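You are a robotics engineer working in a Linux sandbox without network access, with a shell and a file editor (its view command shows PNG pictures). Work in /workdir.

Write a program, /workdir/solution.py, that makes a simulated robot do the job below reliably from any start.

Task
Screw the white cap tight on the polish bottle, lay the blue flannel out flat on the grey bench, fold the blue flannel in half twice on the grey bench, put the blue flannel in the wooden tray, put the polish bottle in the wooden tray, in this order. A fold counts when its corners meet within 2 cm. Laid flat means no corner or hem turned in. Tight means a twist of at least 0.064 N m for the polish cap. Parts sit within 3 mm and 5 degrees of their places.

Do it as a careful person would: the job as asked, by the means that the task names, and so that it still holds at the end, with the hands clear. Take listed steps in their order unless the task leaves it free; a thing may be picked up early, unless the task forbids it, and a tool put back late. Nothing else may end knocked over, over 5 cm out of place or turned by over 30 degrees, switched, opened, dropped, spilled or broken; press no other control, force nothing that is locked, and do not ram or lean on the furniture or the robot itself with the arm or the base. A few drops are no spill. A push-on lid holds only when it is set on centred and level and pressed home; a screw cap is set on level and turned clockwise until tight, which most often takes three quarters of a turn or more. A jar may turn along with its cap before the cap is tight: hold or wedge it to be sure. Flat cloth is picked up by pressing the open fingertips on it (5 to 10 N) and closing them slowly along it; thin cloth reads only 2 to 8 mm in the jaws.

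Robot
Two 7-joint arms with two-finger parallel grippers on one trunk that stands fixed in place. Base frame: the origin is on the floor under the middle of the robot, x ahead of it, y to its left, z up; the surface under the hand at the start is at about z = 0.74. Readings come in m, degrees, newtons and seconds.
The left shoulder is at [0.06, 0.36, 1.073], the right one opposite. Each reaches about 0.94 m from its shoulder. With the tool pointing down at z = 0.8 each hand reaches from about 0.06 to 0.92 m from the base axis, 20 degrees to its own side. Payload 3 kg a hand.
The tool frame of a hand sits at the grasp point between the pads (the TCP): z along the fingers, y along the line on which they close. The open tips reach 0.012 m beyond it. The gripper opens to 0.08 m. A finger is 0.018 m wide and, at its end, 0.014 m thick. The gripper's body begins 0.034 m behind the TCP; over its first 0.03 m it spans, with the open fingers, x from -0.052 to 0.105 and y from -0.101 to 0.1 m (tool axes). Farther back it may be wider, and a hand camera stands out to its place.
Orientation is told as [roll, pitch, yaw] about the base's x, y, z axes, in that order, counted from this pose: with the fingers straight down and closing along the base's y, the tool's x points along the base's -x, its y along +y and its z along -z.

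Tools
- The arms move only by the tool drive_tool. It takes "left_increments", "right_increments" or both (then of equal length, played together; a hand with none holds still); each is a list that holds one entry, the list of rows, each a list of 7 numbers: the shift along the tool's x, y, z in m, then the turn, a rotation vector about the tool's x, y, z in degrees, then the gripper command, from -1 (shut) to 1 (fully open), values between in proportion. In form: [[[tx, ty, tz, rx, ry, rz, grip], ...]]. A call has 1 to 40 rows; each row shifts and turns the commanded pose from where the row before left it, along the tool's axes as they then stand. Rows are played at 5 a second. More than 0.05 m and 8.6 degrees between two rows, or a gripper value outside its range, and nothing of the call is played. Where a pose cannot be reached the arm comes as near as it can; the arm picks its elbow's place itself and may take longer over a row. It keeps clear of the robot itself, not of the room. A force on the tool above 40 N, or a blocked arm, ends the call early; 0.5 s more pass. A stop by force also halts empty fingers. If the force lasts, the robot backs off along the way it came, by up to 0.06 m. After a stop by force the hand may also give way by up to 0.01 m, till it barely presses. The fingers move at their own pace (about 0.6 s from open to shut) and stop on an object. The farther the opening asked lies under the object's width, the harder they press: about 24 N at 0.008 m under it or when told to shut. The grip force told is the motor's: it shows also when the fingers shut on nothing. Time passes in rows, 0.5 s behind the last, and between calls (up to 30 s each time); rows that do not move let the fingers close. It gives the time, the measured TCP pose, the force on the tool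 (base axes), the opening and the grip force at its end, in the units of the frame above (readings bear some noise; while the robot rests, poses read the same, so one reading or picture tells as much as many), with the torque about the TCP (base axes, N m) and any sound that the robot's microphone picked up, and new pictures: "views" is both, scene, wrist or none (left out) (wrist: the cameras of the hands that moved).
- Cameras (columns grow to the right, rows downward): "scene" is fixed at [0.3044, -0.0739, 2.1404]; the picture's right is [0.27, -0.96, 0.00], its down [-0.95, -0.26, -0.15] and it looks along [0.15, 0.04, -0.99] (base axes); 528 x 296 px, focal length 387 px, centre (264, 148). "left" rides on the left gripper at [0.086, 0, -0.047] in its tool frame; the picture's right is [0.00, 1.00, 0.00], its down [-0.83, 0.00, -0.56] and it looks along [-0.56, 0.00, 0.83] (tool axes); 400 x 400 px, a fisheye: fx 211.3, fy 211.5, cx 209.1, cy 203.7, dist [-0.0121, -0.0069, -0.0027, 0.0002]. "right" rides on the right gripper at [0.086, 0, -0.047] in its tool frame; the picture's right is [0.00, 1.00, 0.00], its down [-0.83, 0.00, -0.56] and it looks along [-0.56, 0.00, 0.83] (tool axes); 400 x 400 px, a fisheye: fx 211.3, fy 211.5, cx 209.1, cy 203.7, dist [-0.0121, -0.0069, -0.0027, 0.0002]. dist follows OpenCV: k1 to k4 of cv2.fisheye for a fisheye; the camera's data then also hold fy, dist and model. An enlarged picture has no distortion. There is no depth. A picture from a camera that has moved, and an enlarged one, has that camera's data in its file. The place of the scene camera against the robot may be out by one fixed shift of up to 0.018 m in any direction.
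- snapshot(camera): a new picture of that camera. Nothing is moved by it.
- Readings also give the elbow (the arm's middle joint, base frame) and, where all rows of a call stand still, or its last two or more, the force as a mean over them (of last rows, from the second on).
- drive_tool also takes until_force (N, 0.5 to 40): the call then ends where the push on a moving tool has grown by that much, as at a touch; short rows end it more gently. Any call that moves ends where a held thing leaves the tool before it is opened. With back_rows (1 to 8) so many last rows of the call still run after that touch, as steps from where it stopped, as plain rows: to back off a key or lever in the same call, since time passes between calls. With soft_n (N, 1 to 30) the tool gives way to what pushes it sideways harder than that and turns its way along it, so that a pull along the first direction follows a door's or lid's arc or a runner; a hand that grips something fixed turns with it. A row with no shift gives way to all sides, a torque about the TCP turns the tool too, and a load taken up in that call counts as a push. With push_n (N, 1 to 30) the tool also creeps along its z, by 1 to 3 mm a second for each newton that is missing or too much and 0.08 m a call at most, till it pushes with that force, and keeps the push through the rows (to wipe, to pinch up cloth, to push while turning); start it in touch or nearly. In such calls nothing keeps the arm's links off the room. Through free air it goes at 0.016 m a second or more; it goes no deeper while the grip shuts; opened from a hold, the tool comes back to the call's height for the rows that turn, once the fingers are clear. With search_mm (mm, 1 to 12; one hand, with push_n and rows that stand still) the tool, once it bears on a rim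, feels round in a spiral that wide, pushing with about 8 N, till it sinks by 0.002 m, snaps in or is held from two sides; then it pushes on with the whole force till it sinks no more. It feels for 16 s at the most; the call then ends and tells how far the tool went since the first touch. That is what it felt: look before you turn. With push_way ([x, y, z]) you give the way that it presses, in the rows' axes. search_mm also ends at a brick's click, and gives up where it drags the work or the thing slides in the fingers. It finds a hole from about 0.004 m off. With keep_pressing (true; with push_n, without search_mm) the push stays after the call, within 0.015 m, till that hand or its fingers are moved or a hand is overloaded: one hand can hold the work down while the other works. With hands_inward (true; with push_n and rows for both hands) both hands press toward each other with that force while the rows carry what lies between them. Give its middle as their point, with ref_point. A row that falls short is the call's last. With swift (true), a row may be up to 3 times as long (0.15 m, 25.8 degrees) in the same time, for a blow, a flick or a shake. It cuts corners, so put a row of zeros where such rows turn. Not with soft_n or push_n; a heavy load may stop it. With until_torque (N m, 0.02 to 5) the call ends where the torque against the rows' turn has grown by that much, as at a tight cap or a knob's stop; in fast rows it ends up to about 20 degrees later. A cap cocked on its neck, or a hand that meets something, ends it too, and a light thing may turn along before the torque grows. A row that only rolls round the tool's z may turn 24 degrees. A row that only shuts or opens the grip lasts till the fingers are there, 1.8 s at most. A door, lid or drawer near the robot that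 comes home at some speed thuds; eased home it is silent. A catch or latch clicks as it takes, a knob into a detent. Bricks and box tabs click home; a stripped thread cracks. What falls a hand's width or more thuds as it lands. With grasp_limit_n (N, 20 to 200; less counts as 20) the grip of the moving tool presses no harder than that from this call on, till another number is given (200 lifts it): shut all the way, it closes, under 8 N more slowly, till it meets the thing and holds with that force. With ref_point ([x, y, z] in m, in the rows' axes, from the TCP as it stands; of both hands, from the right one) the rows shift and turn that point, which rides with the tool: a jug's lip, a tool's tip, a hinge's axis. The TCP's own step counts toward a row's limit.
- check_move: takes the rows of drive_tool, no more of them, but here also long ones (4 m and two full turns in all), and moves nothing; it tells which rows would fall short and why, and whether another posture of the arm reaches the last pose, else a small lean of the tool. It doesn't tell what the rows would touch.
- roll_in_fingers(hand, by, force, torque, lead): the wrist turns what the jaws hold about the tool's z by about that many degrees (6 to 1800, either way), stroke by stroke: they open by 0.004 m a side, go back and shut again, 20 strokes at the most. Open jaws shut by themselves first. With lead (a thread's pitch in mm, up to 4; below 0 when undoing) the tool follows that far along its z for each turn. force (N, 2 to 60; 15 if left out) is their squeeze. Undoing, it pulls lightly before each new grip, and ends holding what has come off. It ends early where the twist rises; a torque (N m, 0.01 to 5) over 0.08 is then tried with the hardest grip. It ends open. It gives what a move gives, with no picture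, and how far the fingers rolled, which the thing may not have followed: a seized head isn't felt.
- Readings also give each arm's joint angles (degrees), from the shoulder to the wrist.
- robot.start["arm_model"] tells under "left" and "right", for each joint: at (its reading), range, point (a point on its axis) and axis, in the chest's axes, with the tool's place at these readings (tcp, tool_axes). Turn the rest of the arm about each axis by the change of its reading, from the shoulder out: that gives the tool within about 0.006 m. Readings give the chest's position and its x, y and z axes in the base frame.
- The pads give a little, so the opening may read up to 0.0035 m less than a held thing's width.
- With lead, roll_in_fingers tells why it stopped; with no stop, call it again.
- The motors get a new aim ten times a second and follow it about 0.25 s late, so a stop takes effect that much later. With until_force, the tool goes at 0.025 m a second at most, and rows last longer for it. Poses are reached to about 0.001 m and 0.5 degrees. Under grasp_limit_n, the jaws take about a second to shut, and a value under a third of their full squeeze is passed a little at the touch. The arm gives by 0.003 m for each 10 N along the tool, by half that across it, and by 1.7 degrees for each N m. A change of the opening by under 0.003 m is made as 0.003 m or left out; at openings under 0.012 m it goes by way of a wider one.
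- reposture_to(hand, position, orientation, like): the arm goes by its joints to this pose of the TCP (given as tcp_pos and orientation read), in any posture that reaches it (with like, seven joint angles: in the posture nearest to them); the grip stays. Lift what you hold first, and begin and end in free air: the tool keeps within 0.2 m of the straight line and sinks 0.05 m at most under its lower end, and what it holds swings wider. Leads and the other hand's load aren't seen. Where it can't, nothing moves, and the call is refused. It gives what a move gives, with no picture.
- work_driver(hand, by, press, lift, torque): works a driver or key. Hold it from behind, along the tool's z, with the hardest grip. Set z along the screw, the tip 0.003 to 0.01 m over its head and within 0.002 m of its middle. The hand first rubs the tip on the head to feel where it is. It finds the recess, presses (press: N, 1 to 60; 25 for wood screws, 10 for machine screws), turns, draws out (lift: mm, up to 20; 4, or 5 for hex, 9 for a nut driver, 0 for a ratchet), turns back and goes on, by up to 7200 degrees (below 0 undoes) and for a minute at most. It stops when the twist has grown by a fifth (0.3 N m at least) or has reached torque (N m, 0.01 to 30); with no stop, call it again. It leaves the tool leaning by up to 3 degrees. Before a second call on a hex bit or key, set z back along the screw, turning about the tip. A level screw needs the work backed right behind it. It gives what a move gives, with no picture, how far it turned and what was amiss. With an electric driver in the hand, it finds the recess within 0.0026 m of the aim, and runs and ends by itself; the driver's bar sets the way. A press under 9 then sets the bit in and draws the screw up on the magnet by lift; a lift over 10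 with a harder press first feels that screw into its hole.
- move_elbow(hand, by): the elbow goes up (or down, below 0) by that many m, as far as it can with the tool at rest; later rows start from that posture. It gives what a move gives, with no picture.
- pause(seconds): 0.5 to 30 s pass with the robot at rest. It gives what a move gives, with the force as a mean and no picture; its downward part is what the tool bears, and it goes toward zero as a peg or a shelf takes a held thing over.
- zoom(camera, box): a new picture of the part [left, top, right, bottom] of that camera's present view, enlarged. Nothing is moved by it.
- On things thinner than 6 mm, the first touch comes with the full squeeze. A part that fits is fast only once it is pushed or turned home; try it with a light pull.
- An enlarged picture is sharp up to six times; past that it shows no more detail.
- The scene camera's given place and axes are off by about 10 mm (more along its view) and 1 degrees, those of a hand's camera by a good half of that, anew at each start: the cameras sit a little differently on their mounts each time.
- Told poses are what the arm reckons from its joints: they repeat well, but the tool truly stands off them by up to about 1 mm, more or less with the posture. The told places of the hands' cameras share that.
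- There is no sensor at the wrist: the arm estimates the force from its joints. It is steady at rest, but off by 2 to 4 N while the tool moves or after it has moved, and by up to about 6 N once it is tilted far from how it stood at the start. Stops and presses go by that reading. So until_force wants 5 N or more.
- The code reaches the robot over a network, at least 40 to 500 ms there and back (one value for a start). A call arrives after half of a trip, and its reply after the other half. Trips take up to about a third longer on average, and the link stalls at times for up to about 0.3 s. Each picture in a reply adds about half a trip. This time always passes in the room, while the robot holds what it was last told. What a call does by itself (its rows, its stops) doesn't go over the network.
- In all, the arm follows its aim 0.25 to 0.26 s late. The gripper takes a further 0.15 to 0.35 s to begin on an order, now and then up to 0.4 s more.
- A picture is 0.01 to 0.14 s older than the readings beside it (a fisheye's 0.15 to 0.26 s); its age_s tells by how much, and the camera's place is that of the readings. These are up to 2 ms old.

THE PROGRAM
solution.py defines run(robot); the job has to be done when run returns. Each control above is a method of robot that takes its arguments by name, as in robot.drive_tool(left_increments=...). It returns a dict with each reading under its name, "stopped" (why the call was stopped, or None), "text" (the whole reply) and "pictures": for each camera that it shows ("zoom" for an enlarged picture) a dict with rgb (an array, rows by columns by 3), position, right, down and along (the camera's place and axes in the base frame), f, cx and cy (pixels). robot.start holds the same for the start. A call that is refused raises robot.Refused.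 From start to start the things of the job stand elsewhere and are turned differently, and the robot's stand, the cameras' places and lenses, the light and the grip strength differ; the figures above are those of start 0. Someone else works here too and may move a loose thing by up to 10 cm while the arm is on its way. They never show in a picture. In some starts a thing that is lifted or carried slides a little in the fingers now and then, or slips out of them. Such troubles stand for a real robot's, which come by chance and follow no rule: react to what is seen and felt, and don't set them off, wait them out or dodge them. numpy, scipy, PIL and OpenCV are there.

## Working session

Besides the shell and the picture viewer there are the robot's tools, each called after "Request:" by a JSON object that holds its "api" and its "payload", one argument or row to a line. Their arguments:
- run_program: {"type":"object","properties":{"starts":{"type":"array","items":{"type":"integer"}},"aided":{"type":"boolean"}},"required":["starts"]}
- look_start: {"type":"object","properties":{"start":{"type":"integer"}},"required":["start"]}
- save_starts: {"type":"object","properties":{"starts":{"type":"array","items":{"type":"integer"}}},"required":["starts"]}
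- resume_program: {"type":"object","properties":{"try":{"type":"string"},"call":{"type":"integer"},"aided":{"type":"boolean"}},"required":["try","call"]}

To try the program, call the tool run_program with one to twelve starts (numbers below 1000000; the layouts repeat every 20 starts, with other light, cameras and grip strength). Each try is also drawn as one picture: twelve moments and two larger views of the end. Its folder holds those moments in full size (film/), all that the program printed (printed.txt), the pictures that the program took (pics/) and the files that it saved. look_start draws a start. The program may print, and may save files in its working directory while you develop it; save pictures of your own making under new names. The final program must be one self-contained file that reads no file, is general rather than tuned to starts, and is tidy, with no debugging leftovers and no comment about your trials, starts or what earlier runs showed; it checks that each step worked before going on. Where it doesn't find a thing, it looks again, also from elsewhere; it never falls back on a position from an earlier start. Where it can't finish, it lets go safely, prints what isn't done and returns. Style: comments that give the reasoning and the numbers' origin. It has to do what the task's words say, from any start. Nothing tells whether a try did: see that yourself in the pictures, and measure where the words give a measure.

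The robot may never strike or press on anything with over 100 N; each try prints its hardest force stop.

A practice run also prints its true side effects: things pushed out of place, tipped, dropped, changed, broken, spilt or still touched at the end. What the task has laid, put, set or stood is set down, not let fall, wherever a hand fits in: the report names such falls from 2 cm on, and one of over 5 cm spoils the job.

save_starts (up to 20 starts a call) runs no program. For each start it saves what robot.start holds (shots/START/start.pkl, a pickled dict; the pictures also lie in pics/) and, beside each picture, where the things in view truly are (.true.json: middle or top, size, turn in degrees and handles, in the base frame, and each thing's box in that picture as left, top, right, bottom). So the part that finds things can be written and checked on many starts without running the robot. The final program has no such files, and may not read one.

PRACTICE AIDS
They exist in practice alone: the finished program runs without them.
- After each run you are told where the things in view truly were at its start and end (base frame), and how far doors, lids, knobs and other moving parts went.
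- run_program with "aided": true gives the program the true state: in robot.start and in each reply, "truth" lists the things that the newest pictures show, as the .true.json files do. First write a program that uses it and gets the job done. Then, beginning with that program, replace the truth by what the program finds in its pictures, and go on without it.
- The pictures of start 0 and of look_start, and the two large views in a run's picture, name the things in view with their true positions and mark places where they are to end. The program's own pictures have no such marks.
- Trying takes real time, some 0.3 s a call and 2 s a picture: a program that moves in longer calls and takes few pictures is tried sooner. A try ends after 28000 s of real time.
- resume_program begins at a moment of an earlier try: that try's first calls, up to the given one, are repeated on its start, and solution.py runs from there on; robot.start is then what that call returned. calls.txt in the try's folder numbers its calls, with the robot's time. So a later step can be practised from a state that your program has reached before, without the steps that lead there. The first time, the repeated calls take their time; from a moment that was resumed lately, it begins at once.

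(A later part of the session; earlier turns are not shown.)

```bash
cd /workdir; sed -n 420,573p src/d_cloth.py; cat src/f_job.py dev/hook.py dev/box.py dev/exp.py; cat dev/mk.sh
```

```text
        for hand in (RIGHT, LEFT):
            here, above = arms.pose[hand], over_corner(hand, 0.84)
            arms.must({hand: [(moved(here, z=max(here[2], CLEAR)), span), moved(above, 0.05 * SIDE[hand] * left, z=0.9),
                              above]}, turn=8.4, look=True)
            corners[hand] = self.square_corner(hand, corners[hand], ahead, -SIDE[hand] * left)
        self.gather({h: over_corner(h, BENCH + TIPS) for h in HANDS}, span)
        print('# swept', _r(corners[RIGHT]), _r(corners[LEFT]), arms.width)  # DEV
        start, held = dict(arms.pose), span + over
        apart = (start[LEFT] - start[RIGHT])[:2] @ left
        # The far end is drawn nearer till the left hand can reach it.
        drawn = 0.0
        while drawn < 0.12 and reaching(LEFT, at(LEFT, targets[LEFT] - (drawn + span / 2 + 0.01) * ahead, 0.77), 12) is None:
            drawn += 0.005
        radius = SHORT / 2 - held

        def height(angle):
            return max(V['zrel'], BENCH + TIPS + 0.9 * radius * np.sin(angle))

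        self.carry([{h: at(h, start[h][:2] + (radius * (1 - np.cos(a)) - back) * ahead, height(a)) for h in HANDS}
                    for back, a in zip([0] + [drawn] * 4, np.radians([0, 0, 30, 60, 90]))], 0.02)
        targets = {h: targets[h] - (drawn + span / 2) * ahead for h in HANDS}
        free = OTHER[spine]
        for angles in ([70, 45], [25, 0]):
            targets = {h: self.square_corner(h, targets[h], -ahead, -SIDE[h] * left) for h in HANDS}
            left = unit(targets[LEFT] - targets[RIGHT])
            ahead = -leftward(left)
            print('# target', _r(targets[RIGHT]), _r(targets[LEFT]))  # DEV
            end = {free: targets[free] - SIDE[free] * (inset[free] + V['inward']) * left}
            end[spine] = end[free] + SIDE[spine] * apart * left
            self.carry([{h: at(h, end[h] - (held + V['short'] + radius * (1 - np.cos(a))) * ahead, height(a),
                               -V['pitch'] * np.cos(a)) for h in HANDS} for a in np.radians(angles)], 0.015)
        here = dict(arms.pose)
        arms.must({h: [(None, 0.08)] * 4 for h in HANDS}, look=True)
        cloth('opened')  # DEV
        if V['wipe']:
            arms.must({h: [moved(here[h], -0.01 * ahead, z=V['wipe']), moved(here[h], (0.04 + held + 0.015) * ahead, z=V['wipe'])]
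                       for h in HANDS}, step=0.008, look=True)
            cloth('wiped')  # DEV
        arms.must({h: [moved(arms.pose[h], 0.02 * SIDE[h] * left, z=CLEAR)] for h in HANDS})
        self.middle, self.radius = (targets[LEFT] + targets[RIGHT]) / 2 - SHORT / 4 * ahead, 0.15

    def turn_for_second_fold(self, sheet):
        """Turns the strip so that the end where its lower ply stands out is the near one.
        Returns it with the hand on the side of its fold."""
        site = self.site
        middle = np.array([max(site.front + 0.015, 0.345) + SHORT / 2, site.left - 0.015 - LONG / 4])
        self.slide(sheet, middle, wrap(90 * SIDE[self.spine] - bearing(sheet.ahead)))

    def measures(self, sheet, *sides):
        """Whether the sheet is a clean rectangle with these sides."""
        off = np.sort([sheet.length, sheet.width]) - np.sort(sides)
        return np.all((-0.016 < off) & (off < 0.014)) and sheet.gaps.max() < 0.02 and sheet.dent < 0.015

    def attempt(self, step, sheet, before, after):
        """Does a step, and again while it has left the flannel as it was. Returns the new Sheet."""
        for _ in range(3):
            try:
                step(sheet)
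            except Failed as trouble:
                print('# trouble', trouble)  # DEV
                self.let_go()
            sheet = Sheet(self.look())
            cloth(step.__name__)  # DEV
            print('# sheet', _r([sheet.length, sheet.width, sheet.dent]), _r(sheet.gaps), _r(sheet.corners))  # DEV
            if self.measures(sheet, *after):
                return sheet
            if not self.measures(sheet, *before):
                break
        raise Failed("a fold of the flannel has not come out even")

    def fold(self, sheet):
        """Folds the flat flannel twice. Returns it as a Sheet."""
        self.measure(sheet)
        corners = sheet.corners
        self.spine = LEFT if (corners[0] + corners[3] - corners[1] - corners[2]) @ sheet.ahead > 0 else RIGHT
        print('# skew', unit(corners[0] + corners[3] - corners[1] - corners[2]) @ sheet.ahead)  # DEV
        flat, once, twice = (LONG, SHORT), (LONG / 2, SHORT), (LONG / 2, SHORT / 2)
        sheet = self.attempt(self.fold_once, sheet, flat, once)
        sheet = self.attempt(self.turn_for_second_fold, sheet, once, once)
        return self.attempt(self.fold_again, sheet, once, twice)

    def spread_and_fold(self):
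        """A fold that comes out uneven is undone by laying the flannel out anew."""
        for _ in range(3):
            sheet = self.spread()
            try:
                return self.fold(sheet)
            except Failed as trouble:
                print('# trouble', trouble)  # DEV
                self.let_go()
        raise Failed("the flannel's folds do not come out even")

    # ------------------------------------------------------------ into the tray

    def draw_in(self, sheet, along, span):
        """Pinches the last fold, which faces the tray, and draws the flannel over the rim by it.
        The pinch is narrow: a wide one takes more of the top ply than of the bottom one, and
        then pulls the top ply off the others."""
        arms, tray = self.arms, self.site.tray
        left = sheet.left
        edge = edge_along(sheet.outline, sheet.middle, left)
        end = pose(tray.at(along, SHORT / 4 - 0.016), 0.77, bearing(tray.along))
        hand = RIGHT if in_reach(RIGHT, pose(edge, BENCH + TIPS, 0)) and reaching(RIGHT, end, 12) is not None else LEFT
        arms.park(OTHER[hand])
        above = pose(edge - (span / 2 - 0.006) * left, 0.82, bearing(sheet.ahead), -2 * left)
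        arms.must({hand: [(moved(arms.pose[hand], z=max(arms.pose[hand][2], 0.93)), span), moved(above, z=0.93), above]},
                  turn=8.4, look=True)
        seen = edge_along(self.close_look(hand, edge, BENCH + 0.008), sheet.middle, left)
        print('# transfer', hand, _r(seen - edge))  # DEV
        self.press(hand, moved(above, seen - edge, z=0.772 + 0.02 * (tray.outside(edge) < 0.01)))
        # The finger on the cloth stays put, pinning the plies, while the other sweeps the fold up to it.
        here, count = arms.pose[hand], round(span / 0.004)
        shut = [(moved(here, -left * min(span * k / count, span - 0.007) / 2), span * max(0, 1 - (k + 1) / count))
                for k in range(count + 1)]
        arms.go({hand: [None] * 4 + shut + [None] * 2}, push_n=14)
        arms.must({hand: [moved(arms.pose[hand], up=0.02, lean=(0, 0))]})
        cloth('scoop')  # DEV
        if arms.width[hand] < HELD:
            raise Failed("the folded flannel is not in the jaws")
        # the hand stays high till the trailing edge is over the rim
        way = (end - arms.pose[hand])[:2]
        arms.must({hand: [moved(end, -share * way, z=z) for share, z in ((0.92, 0.812), (0.3, 0.812), (0.13, 0.805), (0, end[2]))]},
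                  step=0.012)
        cloth('down')  # DEV
        arms.must({hand: [(None, 0.024)] * 3 + [moved(end, z=CLEAR)]}, step=0.02)
        self.middle = tray.at(along, 0)

    def into_tray(self, sheet):
        """Lays the folded flannel in the tray's near end. Returns its outline there."""
        site = self.site
        site.look_at_tray()
        along = LONG / 4 + 0.023 - TRAY[0] / 2
        for span in (0.023, 0.023, 0.028, 0.034):
            tray = site.tray
            try:
                if tray.outside(sheet.outline).min() > 0:
                    beside = tray.at(along, -TRAY[1] / 2 - 0.04 - SHORT / 4)
                    facing = sheet.ahead if sheet.length < sheet.width else -sheet.left
                    turn = wrap(bearing(-tray.across) - bearing(facing))
                    if abs(turn) > 5 or np.linalg.norm(sheet.middle - beside) > 0.015:
                        self.slide(sheet, beside, turn)
                        sheet = Sheet(self.look())
                cloth('slid')  # DEV
                self.draw_in(sheet, along, span)
            except Failed as trouble:
                print('# trouble', trouble)  # DEV
                self.let_go()
            site.look_at_tray()
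            sheet = Sheet(self.look(hand=handier(self.middle)))
            cloth('tray')  # DEV
            print('# outside', site.tray.outside(sheet.outline).max(), _r([sheet.length, sheet.width, sheet.dent]), _r(sheet.gaps))  # DEV
            if site.tray.outside(sheet.outline).max() < 0:
                return sheet.outline
        raise Failed("the flannel does not lie in the tray")


# ---------------------------------------------------------------- the job

def run(robot):
    arms = Arms(robot)
    eyes = Eyes(arms)
    undone = ["screw the cap on", "lay the flannel flat", "fold the flannel twice",
              "put the flannel in the tray", "put the bottle in the tray"]
    try:
        site = Site(eyes)
        print('cal', {h: _r(1000 * e, 1) for h, e in eyes.error.items()}, eyes.white, 'site', site.front, site.left, _r(site.tray.middle), bearing(site.tray.along))  # DEV
        flannel = Flannel(arms, eyes, site)
        bottle = Bottle(arms, eyes, site, flannel)
        bottle.close()
        undone.pop(0)
        bottle.stand_aside()
        sheet = flannel.spread_and_fold()
        del undone[:2]
        outline = flannel.into_tray(sheet)
        undone.pop(0)
        bottle.into_tray(outline)
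        undone.pop(0)
    except Failed as trouble:
        print("FAILED", trouble)
    for hand in HANDS:
        arms.go({hand: [(moved(arms.pose[hand], z=max(arms.pose[hand][2], 0.95)), 0.08)]})
    if undone:
        print("Not done:", "; ".join(undone))

import time as _time, pickle as _pickle, os as _os, sys as _sys
_L=[]; _D=[]; TRUTH={}
def print(*a):
    _L.append(" ".join(str(x) for x in a)); open("log.txt","w").write("\n".join(_L)+"\n")
def _r(v,n=3): return np.round(np.asarray(v,float),n).tolist()
def _see(r):
    for t in r.get('truth') or []: TRUTH[t['name']]=t
def cloth(tag=''):
    f=TRUTH.get('blue flannel')
    if not f: return None
    C=np.array(f['own_corners'])
    print('S',tag,C.tolist(),f['lies_open'],f['top_z'],'sides',[round(float(np.linalg.norm(C[i]-C[(i+1)%4])),3) for i in range(4)]); return C
def things(tag):
    c,b=TRUTH.get('polish cap'),TRUTH.get('polish bottle')
    if c and b: print('T',tag,'cap',c['centre'],c['tilt'],'bot',b['centre'],b['tilt'],'rel',(c['yaw']-b['yaw'])%360)
def keep(tag,*things):
    _D.append((tag,things,dict(TRUTH))); _pickle.dump(_D,open('keep.pkl','wb'))
class Spy:
    def __init__(s,robot): s.r=robot; s.start=robot.start; s.Refused=robot.Refused; s.n=0; s.t=robot.start.get('time_s',0); _see(robot.start)
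    def __getattr__(s,name):
        def call(**kw):
            t0=_time.time(); r=getattr(s.r,name)(**kw); s.n+=1; _see(r)
            for k,p in (r.get('pictures') or {}).items(): cv2.imwrite('c%03d_%s.jpg'%(s.n,k),p['rgb'][:,:,::-1],[1,92])
            f=_sys._getframe(1)
            while f.f_code.co_name in('go','must','can','note'): f=f.f_back
            tag='%d %s:%s'%(s.n,f.f_code.co_name,f.f_lineno)
            ex=' | '.join(l for l in r['text'].split('\n') if not l.startswith(('left_','right_','chest','time_s','left joints','right joints','stopped','stops so far')))
            if name=='check_move': print(tag,'check',ex[:200])
            elif 'time_s' in r and 'left_tcp_pos' in r:
                hs=[h for h in HANDS if h+'_increments' in kw or kw.get('hand')==h] or HANDS
                print(tag,'t%.0f+%.1f(%.0f)'%(r['time_s'],r['time_s']-s.t,_time.time()-t0),*['%s%s%s w%.1f F%s'%(h[0],_r(r[h+'_tcp_pos']),np.round(r[h+'_orientation']).astype(int).tolist(),1000*r[h+'_width'],np.round(r[h+'_contact_force']).astype(int).tolist()) for h in hs],(r['stopped'] or '')[:110],ex[:220]); s.t=r['time_s']
            return r
        return call
import re as _re
START=int((_re.findall(r"start(\d+)",_os.getcwd()) or [0])[-1])
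def RUN(): return int(_re.findall(r"(\d+)_start",_os.getcwd())[-1]) if '_start' in _os.getcwd() else int(_os.environ.get('N',48))
V=dict(zhang=0.82,zedge=0.78,zdrag=0.765,span=0.044,over=-0.005,tilt=3,inset=0.024,sinset=0.022,slean=14,clean=0,zrel=0.775,inward=0.003,short=0.013,pitch=0,wipe=0.763,tspan=0.034)
_run=run
def sandbox(robot,log):
    """log: the 'cal' line (and the '# mount' error) of the try that is resumed"""
    robot=Spy(robot); arms=Arms(robot); eyes=Eyes(arms)
    eyes.error={LEFT:np.array(log[0])*1e-3,RIGHT:np.array(log[1])*1e-3}; eyes.white={LEFT:np.array(log[2]),RIGHT:np.array(log[3])}
    s=Site.__new__(Site); s.eyes=eyes; s.pictures={}; s.front=log[4]; s.tray=Tray(log[5],log[6]); s.left=s.tray.right-0.02
    return arms,eyes,s,Flannel(arms,eyes,s)
L290=([-1.0,2.9,-3.3,3.3,-1.0,-3.9],[-9.3,-3.0,4.7,2.4,-3.3,0.5],[0.0132,-0.0419],[-0.0011,-0.0221],0.26,(0.544,-0.04),-3)
def report(F,tag):
    sheet=Sheet(F.look()); cloth(tag); print('# sheet', _r([sheet.length, sheet.width, sheet.dent]), _r(sheet.gaps), _r(sheet.corners)); return sheet
L960=([-2.9,4.6,-1.2,0.7,-0.8,-2.7],[3.4,-3.6,0.0,-1.0,-3.1,-4.1],[0.015,-0.0435],[-0.0188,-0.030],0.311,(0.634,-0.013),-12.65)
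L961=([3.7,0.4,-2.3,-7.6,0.1,5.3],[1.7,1.4,-1.2,2.3,-5.6,9.4],[0.1119,-0.1136],[0.0421,-0.0911],0.313,(0.621,0.022),2.38)
def run(robot): _run(Spy(robot))
cd /workdir; cat src/*.py dev/hook.py dev/box.py dev/exp.py > solution.py; python3 -c "import ast;ast.parse(open('solution.py').read())"
python3 dev/names.py solution.py
```

```bash
cd /workdir; cat src/b_vision.py src/c_eyes.py
```

```text
# ---------------------------------------------------------------- cameras

def project(picture, points):
    ray = np.asarray(points, float) - picture["position"]
    x, y, z = ray @ picture["right"], ray @ picture["down"], ray @ picture["along"]
    if picture.get("model") == "fisheye":
        radius = np.hypot(x, y) + 1e-12
        angle = np.arctan2(radius, z)
        scale = angle * np.polyval([*picture["dist"][::-1], 1], angle ** 2) / radius
    else:
        scale = 1 / np.maximum(z, 1e-6)
    return np.stack([picture["cx"] + picture["f"] * x * scale,
                     picture["cy"] + picture.get("fy", picture["f"]) * y * scale], -1)


def remounted(picture, error):
    """The picture with its camera shifted and turned by the mount's error, given in tool axes."""
    axes, change = picture["tool"], error - picture.get("error", 0)
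    turn = Rotation.from_rotvec(axes @ change[3:]).as_matrix()
    return dict(picture, error=error, position=picture["position"] + axes @ change[:3],
                **{name: turn @ picture[name] for name in ("right", "down", "along")})


def find_pads(pictures, tcp):
    """The last picture, a point on each open pad, and the pixels at which these show.

    The pads are the only thing that is dark in pictures from different places. The point is where
    a pad's end meets its innermost bulge, at (0.0065, +-0.0368, 0.011) in the tool frame."""
    axes = pictures[-1]["tool"]
    grey = np.max([p["rgb"].mean(2) / np.median(p["rgb"][100:300, 100:300]) for p in pictures], 0)
    grey = cv2.GaussianBlur(grey, (0, 0), 0.7)
    seen = []
    for side in (-1, 1):
        corner = project(pictures[-1], tcp + axes @ [0, side * 0.043, 0.003]).astype(int) - 45
        patch = cv2.resize(grey[corner[1]:corner[1] + 90, corner[0]:corner[0] + 90], None,
                           fx=4, fy=4, interpolation=cv2.INTER_CUBIC)
        dark = patch < 0.52 * np.percentile(patch, 4) + 0.48 * np.median(patch)
        dark = cv2.morphologyEx(dark.astype("u1"), cv2.MORPH_OPEN, disc(25))
        _, labels, stats, middles = cv2.connectedComponentsWithStats(dark)
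        weight = stats[1:, cv2.CC_STAT_AREA] / (1 + ((middles[1:] - 180) ** 2).sum(1) / 100 ** 2)
        if len(weight) == 0:
            return None
        rows, columns = np.nonzero(labels == 1 + np.argmax(weight))
        if not 8000 < len(rows) < 30000:        # a pad covers about 28 x 42 px, here 4 times enlarged
            return None
        end = np.percentile(rows, 2)
        bulge = np.percentile(columns[rows < end + 104], 50 - 48 * side)
        seen.append(corner + (np.array([bulge, end]) + 0.5) / 4 - 0.5)
    marks = tcp + np.array([[0.0065, -0.0368, 0.011], [0.0065, 0.0368, 0.011]]) @ axes.T
    return pictures[-1], marks, np.array(seen)


def fit_mount(pads, views=()):
    """The mount's error that best explains where the pads show and, in `views`, the same points
    on the bench as (picture, places). Returns it with the points' true places and the misfit."""
    spread = np.repeat([0.005, 0.009], 3)       # of the mounts: half the scene camera's, in m and radians
    known = [(pads[0], pads[1], pads[2])] if pads else []
    shown = [(picture, project(picture, on_bench(places))) for picture, places in views]

    def misfit(x):
        off = [(project(remounted(p, x[:6]), marks) - seen) / 0.7 for p, marks, seen in known]
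        off += [(project(remounted(p, x[:6]), on_bench(x[6:])) - seen) / 0.4 for p, seen in shown]
        return np.concatenate([x[:6] / spread] + [part.ravel() for part in off])

    fit = least_squares(misfit, np.append(np.zeros(6), views[0][1] if views else []), x_scale=0.005)
    return fit.x[:6], fit.x[6:].reshape(-1, 2), fit.cost


def on_bench(places, z=BENCH + 0.002):
    places = np.reshape(places, (-1, 2))
    return np.c_[places, np.full(len(places), z)]


def disc(size):
    return cv2.getStructuringElement(cv2.MORPH_ELLIPSE, (size, size))


class Plan:
    """A picture redrawn as seen from straight above, true to scale at one height."""

    def __init__(self, pictures, middle, half, z=BENCH + 0.002, grain=0.001, below=0.25):
        self.grain, self.z = grain, z
        self.origin = np.asarray(middle, float)[:2] - half
        size = np.round(2 * np.broadcast_to(half, 2) / grain).astype(int)
        self.xy = self.place(np.stack(np.meshgrid(np.arange(size[0]), np.arange(size[1])), -1))
        points = np.dstack([self.xy, np.full(self.xy.shape[:2], z)])
        self.rgb = np.zeros((size[1], size[0], 3), "f4")
        self.seen = np.zeros((size[1], size[0]), bool)
        for picture in pictures:
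            pixel = project(picture, points).astype("f4")
            height, width = picture["rgb"].shape[:2]
            inside = (pixel > 1).all(-1) & (pixel < [width - 2, height - 2]).all(-1)
            inside &= open_view(picture, points, below)
            rgb = cv2.remap(picture["rgb"], pixel[..., 0], pixel[..., 1], cv2.INTER_CUBIC)
            self.rgb[inside] = rgb[inside]
            self.seen |= inside

    def place(self, pixel):
        return self.origin + (np.asarray(pixel) + 0.5) * self.grain

    def tint(self, white):
        """Logarithms of red and of blue over green, less those of the grey bench."""
        return tints(cv2.GaussianBlur(self.rgb, (0, 0), 0.8)) - white

    def outlines(self, mask):
        """The outlines of a mask's blobs in the base frame, the largest first."""
        found = cv2.findContours(mask.astype("u1"), cv2.RETR_EXTERNAL, cv2.CHAIN_APPROX_NONE)[0]
        return [self.place(c[:, 0]) for c in sorted(found, key=cv2.contourArea, reverse=True)]


def open_view(picture, points, below=0.25):
    """Which points lie within the lens's circle and short of the fingers, whose tips show
    14 degrees (a slope of 0.25) below its axis."""
    ray = points - picture["position"]
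    along = ray @ picture["along"]
    return (along > 0.59 * np.linalg.norm(ray, axis=-1)) & (ray @ picture["down"] < below * along)


def tints(rgb):
    level = np.log(np.asarray(rgb, "f4") + 8)
    return level[..., [0, 2]] - level[..., [1]]


def area(outline):
    return cv2.contourArea(np.asarray(outline, "f4"))


# ---------------------------------------------------------------- the flannel in pictures

def blue_mask(plan, white):
    """The flannel is 0.75 bluer than red, so its edge lies at half that; the sheen on its
    ridges brings it down to 0.2. Teal things are no bluer than they are green."""
    tint = plan.tint(white)
    blueness = (tint[..., 1] - tint[..., 0]) * (plan.seen & (tint[..., 1] > 0.04))
    sheen = cv2.erode((blueness > 0.18).astype("u1"), disc(5))
    return cv2.morphologyEx((blueness > 0.38) | sheen, cv2.MORPH_CLOSE, disc(3))


def flannel_outline(plan, white):
    """The outline of the largest blue patch, a point each millimetre, counter-clockwise."""
    found = plan.outlines(blue_mask(plan, white))
    if not found or area(found[0]) < 0.02 ** 2:
        return None
    line = gaussian_filter1d(found[0], 1.0, axis=0, mode="wrap")
    if cv2.contourArea(line.astype("f4"), True) < 0:
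        line = line[::-1]
    line = np.vstack([line, line[:1]])
    length = np.append(0, np.cumsum(np.linalg.norm(np.diff(line, axis=0), axis=1)))
    steps = np.arange(0, length[-1], 0.001)
    return np.stack([np.interp(steps, length, line[:, k]) for k in (0, 1)], 1)


BLUNT = 3.0      # the flaw from which a bend no longer passes for a corner


class Corner:
    """A corner of an outline: tip, way (unit bisector, inward), angle, index on the outline,
    and flaw: about 1 or less for a cut corner lying flat, more for the rounded bend of a fold."""

    def __init__(self, outline, index):
        hems, bend = [], 0
        for side in (-1, 1):
            hem = outline[(index + side * np.arange(4, 25)) % len(outline)]
            middle = hem.mean(0)
            along, across = np.linalg.svd(hem - middle)[2]
            hems.append((middle, along * np.sign(along @ (middle - outline[index]))))
            bend = max(bend, np.abs((hem - middle) @ across).max())
        (a, along_a), (b, along_b) = hems
        self.tip = a + along_a * np.linalg.lstsq(np.c_[along_a, -along_b], b - a, rcond=None)[0][0]
        self.way = unit(along_a + along_b)
        self.angle = np.degrees(np.arccos(np.clip(along_a @ along_b, -1, 1)))
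        self.index = index
        blunt = np.linalg.norm(outline - self.tip, axis=1).min()
        self.flaw = abs(self.angle - 90) / 25 + bend / 0.001 + max(0, blunt - 0.002) / 0.002


def inner_angles(outline, arm):
    """The angle at each point of an outline, between the points `arm` millimetres to either side."""
    back, ahead = np.roll(outline, arm, 0) - outline, np.roll(outline, -arm, 0) - outline
    cross = ahead[:, 0] * back[:, 1] - ahead[:, 1] * back[:, 0]
    return np.degrees(np.arctan2(cross, (back * ahead).sum(1))) % 360


def corners_of(outline, arm=12, widest=135):
    """Where the outline bends outward by more than 45 degrees within `arm` millimetres."""
    angle = inner_angles(outline, arm)
    sharpest = np.min([np.roll(angle, k) for k in range(-arm, arm + 1)], 0)
    return [Corner(outline, i) for i in np.nonzero((angle < widest) & (angle == sharpest))[0]]


def holds_on(outline, point):
    """The places to pinch: corners, blunt bends, under which a corner is often tucked, and
    the place nearest to a point."""
    found = [c for c in corners_of(outline) if c.flaw < BLUNT]
    nearest = np.linalg.norm(outline - point, axis=1).argmin()
    for bend in corners_of(outline, 40) + [Corner(outline, nearest)]:
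        tip = outline[bend.index]
        if all(np.linalg.norm(c.tip - tip) > 0.035 for c in found):
            bend.tip, bend.flaw = tip, BLUNT
            bend.way = leftward(unit(outline[(bend.index + 25) % len(outline)] - outline[bend.index - 25]))
            found.append(bend)
    return found


class Sheet:
    """Straight lines through the four sides of an outline. Their `corners` come in the order
    near left, near right, far right, far left; `gaps` tells how far the cloth stays off each,
    `points` its angle there, and `dent` how far it strays from the lines elsewhere."""

    def __init__(self, outline):
        box = cv2.boxPoints(cv2.minAreaRect(outline.astype("f4"))).astype(float)
        box = box[np.argsort([(bearing(p - box.mean(0)) - 90) % 360 for p in box])]
        sides = np.roll(box, -1, 0) - box
        depths = np.array([(outline - a) @ leftward(unit(side)) for a, side in zip(box, sides)])
        normals, offsets = [], []
        for k, (a, side) in enumerate(zip(box, sides)):
            hem = outline[(depths.argmin(0) == k) & (np.abs((outline - a) @ side / (side @ side) - 0.5) < 0.38)]
            line = [*unit(side), *a]
            if len(hem) > 20:
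                line = cv2.fitLine((1000 * hem).astype("f4"), cv2.DIST_HUBER, 0, 0.01, 0.01).ravel() / [1, 1, 1000, 1000]
            normals.append(leftward(line[:2]))
            offsets.append(normals[-1] @ line[2:])
        normals, offsets = np.array(normals), np.array(offsets)
        self.place(np.array([np.linalg.lstsq(normals[[k - 1, k]], offsets[[k - 1, k]], rcond=None)[0]
                             for k in range(4)]))
        to_corners = np.linalg.norm(outline[:, None] - self.corners, axis=-1)
        self.gaps = to_corners.min(0)
        self.points = np.array([inner_angles(outline, 7)[near].min() for near in (to_corners < self.gaps + 0.002).T])
        self.dent = np.abs(outline @ normals.T - offsets).min(1)[to_corners.min(1) > 0.05].max(initial=0)
        self.outline = outline

    def place(self, corners):
        self.corners, self.middle = corners, corners.mean(0)
        lengthwise = (corners[2] + corners[3] - corners[0] - corners[1]) / 2
        self.ahead, self.length = unit(lengthwise), np.linalg.norm(lengthwise)
        self.left = leftward(self.ahead)
        self.width = (corners[0] + corners[3] - corners[1] - corners[2]) @ self.left / 2


def edge_along(outline, point, way):
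    """Where the outline is met on going from `point` along `way`, over a fingertip's width."""
    ahead, aside = ((outline - point) @ np.c_[way, leftward(way)]).T
    met = ahead[(np.abs(aside) < 0.008) & (ahead > 0)]
    if len(met) == 0:
        raise Failed("an edge of the flannel is not to be seen")
    return point + way * np.median(met[met < met.min() + 0.015])


# ---------------------------------------------------------------- the hard things in pictures

TRAY = np.array([0.32, 0.235])      # outside; its rim is 0.025 high and 0.005 thick
RIM, FLOOR = BENCH + 0.025, BENCH + 0.005
CAP_RADIUS, CAP_HEIGHT = 0.0125, 0.017
NECK = BENCH + 0.1055               # the white insert in the bottle's mouth, 0.0165 across
CAPPED = BENCH + 0.108              # the top of the cap once it is screwed down
BOTTLE_RADIUS = 0.021


def grey_mask(plan, white):
    """The bare bench: no tint, and neither much darker nor much lighter than most of it."""
    level = cv2.GaussianBlur(plan.rgb.mean(2), (0, 0), 0.8)
    plain = plan.seen & (np.abs(plan.tint(white)).max(2) < 0.07)
    usual = np.percentile(level[plain], 60) if plain.any() else 1
    return plain & (level > 0.55 * usual) & (level < 1.35 * usual)


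def front_edge(picture, white):
    """The x of the bench's front edge, where the largest grey patch ends toward the robot.
    About 0.007 m of that patch is the slab's front face."""
    plan = Plan([picture], (0.42, picture["position"][1]), (0.27, 0.2), z=BENCH, grain=0.002)
    grey = cv2.morphologyEx(grey_mask(plan, white).astype("u1"), cv2.MORPH_OPEN, disc(9))
    _, labels, stats, _ = cv2.connectedComponentsWithStats(grey)
    bench = labels == 1 + np.argmax(stats[1:, cv2.CC_STAT_AREA])
    return 0.007 + plan.origin[0] + plan.grain * np.median(bench.argmax(1)[bench.any(1)])


class Tray:
    """`along` points down its length, away from the robot, and `across` to its left."""

    def __init__(self, middle, yaw):
        self.middle, self.along, self.across = np.array(middle), heading(yaw), heading(yaw + 90)
        self.right = self.at(0, -TRAY[1] / 2)[1] - TRAY[0] / 2 * abs(self.along[1])

    def at(self, along, across):
        return self.middle + along * self.along + across * self.across

    def local(self, points):
        return (np.asarray(points) - self.middle) @ np.c_[self.along, self.across]

    def outside(self, points):
        return (np.abs(self.local(points)) - TRAY / 2).max(-1)


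def find_tray(picture, white):
    """Fits the tray's outline to a dark brown patch: red 0.37 over green, where the light
    wood of the next bench has 0.17. The flannel may lie in it."""
    plan = Plan([picture], (0.7, picture["position"][1]), (0.38, 0.5), z=RIM, grain=0.002)
    tint = plan.tint(white)
    brown = plan.seen & (tint[..., 0] > 0.24) & (tint[..., 1] < -0.1)
    inner = cv2.erode(plan.seen.astype("u1"), disc(7))
    for outline in plan.outlines(cv2.morphologyEx(brown.astype("u1"), cv2.MORPH_CLOSE, disc(3)))[:3]:
        column, row = ((outline - plan.origin) / plan.grain).astype(int).T
        edge = outline[inner[row, column] > 0]
        middle, _, yaw = cv2.minAreaRect(outline.astype("f4"))
        if len(edge) < 150:
            continue
        fit = least_squares(lambda p: Tray(p[:2], p[2]).outside(edge) + 0.001, [*middle, (yaw + 45) % 90 - 45],
                            loss="cauchy", f_scale=0.004, x_scale=[0.01, 0.01, 3])
        tray = Tray(fit.x[:2], fit.x[2])
        on_rim = tray.local(edge[np.abs(fit.fun) < 0.008])
        if len(on_rim) > 0.5 * len(edge) and np.all(np.ptp(on_rim, axis=0) > (0.1, 0.21)):
            return tray
    return None


def white_discs(picture, white, middle, half, z, radius):
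    """Middles of white discs of this radius at this height, the clearest first. A third of
    the rim may be faint, since a cap's white wall adjoins its top on the camera's side."""
    plan = Plan([picture], middle, half, z, 0.0005 if half < 0.08 else 0.001, below=0.42)
    level = cv2.GaussianBlur(np.log(np.maximum(plan.rgb[..., 2], 0) + 8), (0, 0), 0.7)
    ways = heading(np.arange(0, 360, 15)).T

    def ring(image, size):
        return np.array([cv2.warpAffine(image, np.c_[np.eye(2), -way * size / plan.grain], image.shape[::-1])
                         for way in ways])

    score = np.sort(ring(level, radius - 0.003) - ring(level, radius + 0.003), 0)[8]
    plain = (plan.seen & (np.abs(plan.tint(white)).max(2) < 0.12)).astype("f4")
    score *= (ring(plain, radius / 2).mean(0) > 0.8) & (ring(plan.seen.astype("f4"), radius + 0.004).min(0) > 0.9)
    steps = ring(level, radius - 0.001) - ring(level, radius + 0.001)
    near = int(0.007 / plan.grain)
    peaks = np.argwhere((score > 0.1) & (score == cv2.dilate(score, disc(3 * near | 1))))
    found = []
    for row, column in sorted(peaks, key=lambda p: -score[tuple(p)]):
        part = np.s_[row - near:row + near + 1, column - near:column + near + 1]
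        free = ways @ unit(plan.xy[row, column] - picture["position"][:2]) > -0.3
        fit = np.tanh(steps[free][(np.s_[:], *part)] / 0.3).mean(0)
        weight = np.maximum(fit - 0.85 * fit.max(), 1e-6)
        found.append(np.average(plan.xy[part].reshape(-1, 2), 0, weight.ravel()))
    return found


def colours_round(picture, xy, radius, z):
    ring = on_bench(xy + radius * heading(np.arange(0, 360, 15)).T, z)
    pixel = project(picture, ring).astype("f4")[None]
    return cv2.remap(picture["rgb"], pixel[..., 0], pixel[..., 1], cv2.INTER_LINEAR)[0]


def amber(tint):
    """The bottle is 1.0 redder than blue; the tray has 0.6."""
    return (tint[..., 0] - tint[..., 1] > 0.72) & (tint[..., 1] < -0.25)


def find_bottles(picture, white, middle, half, capped, floor=BENCH):
    """The bottle is a white top over an amber shoulder."""
    z, radius = (CAPPED, CAP_RADIUS) if capped else (NECK, 0.0082)
    for xy in white_discs(picture, white, middle, half, z + floor - BENCH, radius):
        if amber(tints(colours_round(picture, xy, 0.017, floor + 0.075)) - white).mean() > 0.5:
            yield xy


class Cap:
    """A spot that may be the cap. Seen from straight above it is `upright` if it is a full disc.
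    On its side it is a block, 0.017 m long in the direction `axis`; open end up it is hollow."""

    def __init__(self, outline, plan, lighter, brown):
        box = cv2.boxPoints(cv2.minAreaRect(1000 * outline.astype("f4"))).astype(float) / 1000
        short, long = sorted(np.diff(box[:3], axis=0), key=np.linalg.norm)
        self.xy, self.sides = box.mean(0), np.linalg.norm([short, long], axis=1)
        away = np.linalg.norm(plan.xy - self.xy, axis=-1)
        middle, rim = np.median(lighter[away < 0.005]), np.percentile(lighter[abs(away - 0.011) < 0.0015], 60)
        hollow = middle < 0.7 * rim
        self.axis = None if hollow or self.sides[0] > max(0.0205, 0.86 * self.sides[1]) else bearing(short)
        self.upright = not hollow and self.axis is None
        # The cap is 1.5 times as light as the bench and lies apart; the bottle's white top has amber by it.
        round_it = plan.seen & (abs(away - 0.025) < 0.007)
        self.likely = ((rim > 1.03 if hollow else middle > 1.4) and brown[away < 0.025].mean() < 0.04
                       and np.sum(abs(lighter[round_it] - 0.9) < 0.3) > 0.7 * round_it.sum())


def find_caps(picture, white, middle, half):
    """Untinted spots of the cap's size: light ones, and dark ones for its inside."""
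    plan = Plan([picture], middle, half, BENCH + CAP_HEIGHT)
    if not plan.seen.any():
        return
    blue = np.where(plan.seen, plan.rgb[..., 2], np.median(plan.rgb[plan.seen, 2])).clip(0, 255).astype("u1")
    lighter = (cv2.GaussianBlur(blue, (0, 0), 0.8) + 8.0) / (cv2.medianBlur(blue, 61) + 8.0)
    tint = plan.tint(white)
    plain = plan.seen & (np.abs(tint).max(2) < 0.15)
    for mask in (lighter > 1.25, lighter < 0.75):
        for outline in plan.outlines(cv2.morphologyEx((plain & mask).astype("u1"), cv2.MORPH_CLOSE, disc(3))):
            if 0.012 ** 2 < area(cv2.convexHull(outline.astype("f4"))) < 0.033 ** 2:
                cap = Cap(outline, plan, lighter, plan.seen & amber(tint))
                if cap.likely and 0.013 < cap.sides[0] and cap.sides[1] < 0.04:
                    yield cap

# ---------------------------------------------------------------- looking

SURVEY = 1.115          # TCP height from which a hand's camera takes in the whole flannel
HOVER = 0.86            # TCP height for a last look at a corner; the heap is up to 0.08 high


class Eyes:
    def __init__(self, arms):
        self.arms = arms
        self.error = {h: np.zeros(6) for h in HANDS}
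        self.pads, self.white = dict.fromkeys(HANDS), {}

    def corrected(self, hand, picture):
        return remounted(dict(picture, tool=tool_axes(self.arms.pose[hand])), self.error[hand])

    def picture(self, hand):
        """The picture that came with the last move, or a new one."""
        reply = self.arms.reply
        if hand not in reply.get("pictures", {}):
            reply = self.arms.robot.snapshot(camera=hand)
        return self.corrected(hand, reply["pictures"][hand])

    def enlarged(self, hand, picture, middle, radius, z=BENCH):
        ring = [[*(np.asarray(middle)[:2] + radius * heading(a)), z] for a in range(0, 360, 30)]
        pixels = project(picture, ring)
        size = int(np.clip(np.ptp(pixels, axis=0).max(), 66, 300))
        left, top = np.clip((pixels.min(0) + pixels.max(0) - size) / 2, 0, 400 - size).astype(int).tolist()
        reply = self.arms.robot.zoom(camera=hand, box=[left, top, left + size, top + size])
        return self.corrected(hand, reply["pictures"]["zoom"])

    def calibrate(self):
        """Finds each camera's true place and the bench's colour in it. Returns the last pictures."""
        taken = {h: [] for h in HANDS}
        # low enough for the pads to stand against the bench, and turned so that the background changes
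        for x, y, z, yaw in [(0.44, 0.27, 0.97, 0), (0.40, 0.20, 0.95, -10), (0.42, 0.22, 0.95, 25),
                             (0.60, 0.30, 0.96, 35), (0.56, 0.20, 0.97, 5), (0.44, 0.20, 1.10, 0),
                             (0.62, 0.22, 0.95, 20), (0.38, 0.30, 0.95, 45), (0.44, 0.20, 1.10, 0)]:
            self.arms.must({h: [(pose((x, SIDE[h] * y - 0.05), z, -SIDE[h] * yaw), 0.08)] for h in HANDS},
                           look=True)
            for hand in HANDS:
                taken[hand].append(self.picture(hand))
                pads = z > 1 and not self.pads[hand] and find_pads(taken[hand], self.arms.pose[hand][:3])
                if pads:
                    error, _, misfit = fit_mount(pads)
                    if misfit < 11:
                        self.pads[hand], self.error[hand] = pads, error
            if all(self.pads.values()):
                break
        pictures = {h: self.picture(h) for h in HANDS}
        for hand in HANDS:
            plan = Plan([pictures[hand]], (0.65, -0.15), (0.2, 0.35), grain=0.003)
            tint = plan.tint(0)[plan.seen]
            white = np.median(tint, 0)
            for width in (0.25, 0.15, 0.08):
                white = np.median(tint[np.abs(tint - white).max(1) < width], 0)
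            self.white[hand] = white
        return pictures

    def survey(self, hand, middle, radius, yaw=None, aside=0.0, height=SURVEY):
        """Takes the hand's camera over a place. Returns its picture."""
        arms = self.arms
        arms.park(OTHER[hand])
        yaw = arms.pose[hand][3] if yaw is None else yaw
        while not yaw_fits(hand, middle, yaw, 30):
            yaw -= np.sign(yaw - bearing(outward(hand, middle))) * 10
        # the camera rides 0.086 m behind the TCP and sees 20 degrees behind itself
        behind = max(min(0.06, radius), radius - 0.35 * (height - BENCH))
        goal = pose(middle + heading(yaw) * (0.086 - behind) + heading(yaw + 90) * aside, height, yaw)
        goal[0] = max(goal[0], 0.32)        # clear of the trunk
        while not in_reach(hand, goal):
            goal = moved(goal, 0.01 * outward(hand, goal) * (-1 if stretch(hand, goal) > 0.4 else 1))
        arms.must({hand: [moved(arms.pose[hand], z=max(CLEAR, arms.pose[hand][2])), goal]}, turn=8.4, look=True)
        return self.picture(hand)


class Site:
    """The bench's `front` edge and the tray. The flannel is worked on to the right of y = `left`."""

    def __init__(self, eyes):
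        self.eyes = eyes
        self.pictures = eyes.calibrate()
        self.front = np.mean([front_edge(self.pictures[h], eyes.white[h]) for h in HANDS])
        trays = [find_tray(self.pictures[h], eyes.white[h]) for h in HANDS]
        self.tray = next(filter(None, trays), Tray((self.front + 0.3, 0), 0))
        self.look_at_tray()

    def look_at_tray(self):
        for shift in ((0, 0), (-0.05, 0.15), (-0.05, -0.15), (0, 0.3)):
            middle = self.tray.middle + shift
            hand = handier(middle)
            tray = find_tray(self.eyes.survey(hand, middle, 0.2, 0), self.eyes.white[hand])
            if tray:
                self.tray, self.left = tray, tray.right - 0.02
                return
        raise Failed("the tray is not to be seen")
```

```bash
cd /workdir; for d in runs/05[6-9]* runs/06[0-9]* runs/07[0-5]*; do echo "=== $d"; awk '/^L290=/{f=1} f' $d/solution.py | grep -v '^L29\|^L96\|^def report\|sheet=Sheet(F.look()); cloth' | head -c 900 | head -8; done 2>/dev/null | head -120
```

```text
=== runs/056_start290
=== runs/057_start290
=== runs/058_start290
=== runs/059_start290
=== runs/060_start960
def run(robot): _run(Spy(robot))
=== runs/060_start961
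def run(robot): _run(Spy(robot))
=== runs/060_start962
def run(robot): _run(Spy(robot))
=== runs/060_start963
def run(robot): _run(Spy(robot))
=== runs/060_start965
def run(robot): _run(Spy(robot))
=== runs/060_start966
def run(robot): _run(Spy(robot))
=== runs/060_start968
def run(robot): _run(Spy(robot))
=== runs/060_start969
def run(robot): _run(Spy(robot))
=== runs/060_start971
def run(robot): _run(Spy(robot))
=== runs/060_start972
def run(robot): _run(Spy(robot))
=== runs/060_start973
def run(robot): _run(Spy(robot))
=== runs/060_start976
def run(robot): _run(Spy(robot))
=== runs/061_start840
def run(robot):
    robot=Spy(robot); arms=Arms(robot); eyes=Eyes(arms); site=Site(eyes)
    flannel=Flannel(arms,eyes,site); b=Bottle(arms,eyes,site,flannel)
    try:
        if b.xy is None: b.locate()
        for k in range(2):
            try:
                hand=b.take_cap()
=== runs/061_start841
def run(robot):
    robot=Spy(robot); arms=Arms(robot); eyes=Eyes(arms); site=Site(eyes)
    flannel=Flannel(arms,eyes,site); b=Bottle(arms,eyes,site,flannel)
    try:
        if b.xy is None: b.locate()
        for k in range(2):
            try:
                hand=b.take_cap()
=== runs/061_start842
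def run(robot):
    robot=Spy(robot); arms=Arms(robot); eyes=Eyes(arms); site=Site(eyes)
    flannel=Flannel(arms,eyes,site); b=Bottle(arms,eyes,site,flannel)
    try:
        if b.xy is None: b.locate()
        for k in range(2):
            try:
                hand=b.take_cap()
=== runs/061_start843
def run(robot):
    robot=Spy(robot); arms=Arms(robot); eyes=Eyes(arms); site=Site(eyes)
    flannel=Flannel(arms,eyes,site); b=Bottle(arms,eyes,site,flannel)
    try:
        if b.xy is None: b.locate()
        for k in range(2):
            try:
                hand=b.take_cap()
=== runs/061_start845
def run(robot):
    robot=Spy(robot); arms=Arms(robot); eyes=Eyes(arms); site=Site(eyes)
    flannel=Flannel(arms,eyes,site); b=Bottle(arms,eyes,site,flannel)
    try:
        if b.xy is None: b.locate()
        for k in range(2):
            try:
                hand=b.take_cap()
=== runs/061_start846
def run(robot):
    robot=Spy(robot); arms=Arms(robot); eyes=Eyes(arms); site=Site(eyes)
    flannel=Flannel(arms,eyes,site); b=Bottle(arms,eyes,site,flannel)
    try:
        if b.xy is None: b.locate()
        for k in range(2):
            try:
                hand=b.take_cap()
=== runs/061_start848
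def run(robot):
    robot=Spy(robot); arms=Arms(robot); eyes=Eyes(arms); site=Site(eyes)
    flannel=Flannel(arms,eyes,site); b=Bottle(arms,eyes,site,flannel)
    try:
        if b.xy is None: b.locate()
        for k in range(2):
            try:
                hand=b.take_cap()
=== runs/061_start850
def run(robot):
    robot=Spy(robot); arms=Arms(robot); eyes=Eyes(arms); site=Site(eyes)
    flannel=Flannel(arms,eyes,site); b=Bottle(arms,eyes,site,flannel)
    try:
        if b.xy is None: b.locate()
        for k in range(2):
            try:
                hand=b.take_cap()
=== runs/061_start851
def run(robot):
    robot=Spy(robot); arms=Arms(robot); eyes=Eyes(arms); site=Site(eyes)
    flannel=Flannel(arms,eyes,site); b=Bottle(arms,eyes,site,flannel)
    try:
        if b.xy is None: b.locate()
        for k in range(2):
            try:
                hand=b.take_cap()
=== runs/061_start852
def run(robot):
    robot=Spy(robot); arms=Arms(robot); eyes=Eyes(arms); site=Site(eyes)
    flannel=Flannel(arms,eyes,site); b=Bottle(arms,eyes,site,flannel)
    try:
        if b.xy is None: b.locate()
        for k in range(2):
            try:
                hand=b.take_cap()
=== runs/061_start856
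def run(robot):
```

```bash
cd /workdir; cat dev/st.py; ls runs/076_start988; grep -n "^S\|^# \|^cal" runs/076_start988/log.txt | cut -c1-250 | tail -32
```

```text
# compact summary: corner offsets (mm) from their mean, and the largest distance
import sys,glob,re,numpy as np,ast
for f in sorted(glob.glob('/workdir/runs/'+sys.argv[1]+'/log.txt'),key=lambda f:int(f.split('start')[-1].split('/')[0])):
    print('==',f.split('/')[-2]); L=open(f).read().split('\n')
    for i,l in enumerate(L):
        m=re.match(r'S (\w+) (\[\[.*\]\]) (\S+) (\S+)',l)
        if m and re.match(sys.argv[2],m[1]):
            C=np.array(ast.literal_eval(m[2]))*1000; D=np.linalg.norm(C[:,None]-C[None],axis=-1); v=lambda d:'(%d,%d)'%tuple(np.round(d[:2]))
            if float(m[3])>0.7: s='sides %d %d %d %d'%(D[0,1],D[1,2],D[2,3],D[3,0])
            elif D.max()>250: s='0-3 %s 1-2 %s'%(v(C[0]-C[3]),v(C[1]-C[2]))
            else: s=' '.join(v(c-C[3]) for c in C[:3])+' at %s MAX %d'%(v(C[3]),D.max())
            print(' %-7s %s top%d z%s %s'%(m[1],m[3],1000*float(m[4])-740,','.join('%d'%z for z in C[:,2]-739.5),s),*re.findall(r' (w\d+\.\d)',L[i-1]))
        elif l.startswith(('FAILED',)) or (l.startswith('#') and len(sys.argv)>3 and re.search(sys.argv[3],l)): print(' ',l[:160])
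        elif 'out of reach,' in l or 'above 40' in l: print(' ',l[:70], l[l.find('(row'):][:90])
c001_left.jpg
c001_right.jpg
c002_left.jpg
c002_right.jpg
c003_left.jpg
c003_right.jpg
c004_left.jpg
c004_right.jpg
c005_left.jpg
c005_right.jpg
c006_left.jpg
c006_right.jpg
c008_left.jpg
c010_right.jpg
c011_right.jpg
c012_right.jpg
c014_left.jpg
c015_left.jpg
c017_right.jpg
c019_left.jpg
c021_right.jpg
c022_zoom.jpg
c028_right.jpg
c029_right.jpg
c032_right.jpg
c038_right.jpg
c076_right.jpg
c080_right.jpg
c088_right.jpg
c089_right.jpg
c090_zoom.jpg
c092_right.jpg
c101_left.jpg
c119_right.jpg
c120_zoom.jpg
c121_right.jpg
c122_zoom.jpg
c123_right.jpg
c124_zoom.jpg
c130_left.jpg
c130_right.jpg
c132_left.jpg
c132_right.jpg
c135_right.jpg
c136_zoom.jpg
c142_right.jpg
c143_zoom.jpg
c147_right.jpg
c148_left.jpg
c153_left.jpg
c153_right.jpg
c154_left.jpg
c154_right.jpg
c155_left.jpg
c155_right.jpg
c156_left.jpg
c156_right.jpg
c157_left.jpg
c157_right.jpg
c160_right.jpg
c161_zoom.jpg
c163_left.jpg
c170_right.jpg
c171_zoom.jpg
c173_left.jpg
c180_left.jpg
c181_left.jpg
c182_zoom.jpg
c183_left.jpg
c184_left.jpg
c185_left.jpg
c186_left.jpg
c194_left.jpg
calls.txt
film
film.png
keep.pkl
log.txt
pics
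printed.txt
solution.py
108:S  [[0.36, -0.138, 0.741], [0.457, -0.192, 0.741], [0.629, -0.111, 0.741], [0.395, -0.029, 0.741]] 0.31 0.793 sides [0.111, 0.19, 0.248, 0.114]
119:S  [[0.36, -0.138, 0.741], [0.457, -0.192, 0.741], [0.611, -0.105, 0.786], [0.396, -0.028, 0.741]] 0.28 0.805 sides [0.111, 0.183, 0.233, 0.116]
139:S look [[0.296, 0.126, 0.741], [0.282, -0.19, 0.741], [0.674, -0.211, 0.748], [0.69, 0.098, 0.741]] 1.0 0.748 sides [0.316, 0.393, 0.309, 0.395]
140:# sheet [0.392, 0.309, 0.003] [0.002, 0.006, 0.0, 0.003] [110.0, 110.0, 96.0, 101.0] [[0.296, 0.121], [0.28, -0.188], [0.674, -0.209], [0.686, 0.099]]
143:S flat [[0.296, 0.126, 0.741], [0.282, -0.19, 0.741], [0.674, -0.211, 0.748], [0.69, 0.098, 0.741]] 1.0 0.748 sides [0.316, 0.393, 0.309, 0.395]
144:# mount [5.1, 3.2, -5.8, -2.9, -1.2, 3.8] 2.8 [[0.0, -4.0], [-0.0, 3.0], [-0.0, 2.0], [-3.0, 2.0]]
145:# skew -0.011068837245689704
151:S swept [[0.318, 0.126, 0.741], [0.304, -0.192, 0.741], [0.655, -0.214, 0.746], [0.672, 0.101, 0.742]] 0.9 0.757 sides [0.318, 0.352, 0.315, 0.355]
153:S carry [[0.317, 0.126, 0.741], [0.304, -0.192, 0.741], [0.654, -0.213, 0.746], [0.671, 0.101, 0.742]] 0.9 0.776 sides [0.318, 0.351, 0.314, 0.355]
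156:S carry [[0.289, 0.113, 0.746], [0.291, -0.203, 0.745], [0.292, -0.208, 0.741], [0.291, 0.109, 0.741]] 0.49 0.768 sides [0.316, 0.006, 0.317, 0.007]
160:S fold_once [[0.289, 0.113, 0.746], [0.291, -0.203, 0.745], [0.292, -0.208, 0.741], [0.291, 0.109, 0.741]] 0.5 0.75 sides [0.316, 0.006, 0.317, 0.007]
161:# sheet [0.195, 0.315, 0.003] [0.003, 0.007, 0.001, 0.0] [[0.288, 0.113], [0.288, -0.206], [0.485, -0.202], [0.482, 0.109]]
168:S turn_for_second_fold [[0.645, 0.125, 0.746], [0.332, 0.078, 0.745], [0.327, 0.075, 0.741], [0.641, 0.123, 0.741]] 0.51 0.75 sides [0.317, 0.007, 0.318, 0.007]
169:# sheet [0.315, 0.194, 0.003] [0.008, 0.001, 0.001, 0.002] [[0.328, 0.082], [0.363, -0.108], [0.669, -0.067], [0.646, 0.128]]
173:# lean {'right': 21, 'left': 0}
180:S swept [[0.628, 0.13, 0.746], [0.344, 0.078, 0.747], [0.343, 0.076, 0.741], [0.624, 0.128, 0.741]] 0.48 0.761 sides [0.289, 0.006, 0.286, 0.007]
181:# swept [0.363, -0.114] [0.328, 0.077] {'left': 0.0116, 'right': 0.007}
183:S carry [[0.628, 0.13, 0.746], [0.461, 0.096, 0.847], [0.459, 0.093, 0.842], [0.624, 0.128, 0.741]] 0.31 0.861 sides [0.198, 0.006, 0.197, 0.007]
184:# target [0.659, -0.065] [0.629, 0.128]
186:S carry [[0.628, 0.13, 0.746], [0.541, 0.11, 0.818], [0.539, 0.108, 0.814], [0.624, 0.128, 0.741]] 0.27 0.833 sides [0.115, 0.005, 0.114, 0.007]
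187:# target [0.66, -0.065] [0.627, 0.127]
189:S carry [[0.628, 0.13, 0.746], [0.575, 0.114, 0.767], [0.573, 0.112, 0.762], [0.624, 0.128, 0.741]] 0.27 0.781 sides [0.059, 0.006, 0.057, 0.007]
191:S opened [[0.628, 0.13, 0.744], [0.625, 0.125, 0.753], [0.613, 0.123, 0.76], [0.624, 0.128, 0.741]] 0.27 0.76 sides [0.011, 0.014, 0.023, 0.005]
193:S wiped [[0.628, 0.13, 0.743], [0.627, 0.125, 0.75], [0.62, 0.124, 0.752], [0.624, 0.128, 0.741]] 0.27 0.756 sides [0.009, 0.007, 0.012, 0.005]
197:S fold_again [[0.628, 0.13, 0.743], [0.627, 0.125, 0.75], [0.62, 0.124, 0.752], [0.624, 0.128, 0.741]] 0.27 0.756 sides [0.009, 0.007, 0.012, 0.005]
198:# sheet [0.158, 0.197, 0.001] [0.004, 0.001, 0.002, 0.0] [[0.469, 0.109], [0.507, -0.087], [0.662, -0.063], [0.628, 0.129]]
208:S slid [[0.684, -0.045, 0.743], [0.679, -0.043, 0.75], [0.679, -0.037, 0.752], [0.682, -0.04, 0.741]] 0.26 0.756 sides [0.009, 0.006, 0.012, 0.006]
211:# transfer left [0.0, -0.003]
216:S scoop [[0.685, -0.047, 0.745], [0.68, -0.044, 0.753], [0.679, -0.027, 0.754], [0.683, -0.042, 0.741]] 0.25 0.777 sides [0.01, 0.017, 0.02, 0.007]
218:S down [[0.664, 0.166, 0.749], [0.658, 0.17, 0.757], [0.665, 0.201, 0.759], [0.663, 0.168, 0.746]] 0.26 0.78 sides [0.011, 0.032, 0.036, 0.004]
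222:S tray [[0.664, 0.166, 0.749], [0.658, 0.169, 0.756], [0.665, 0.2, 0.759], [0.663, 0.167, 0.746]] 0.27 0.767 sides [0.01, 0.032, 0.036, 0.003]
223:# outside -0.007879521338443107 [0.198, 0.169, 0.002] [0.001, 0.004, 0.0, 0.009]
```

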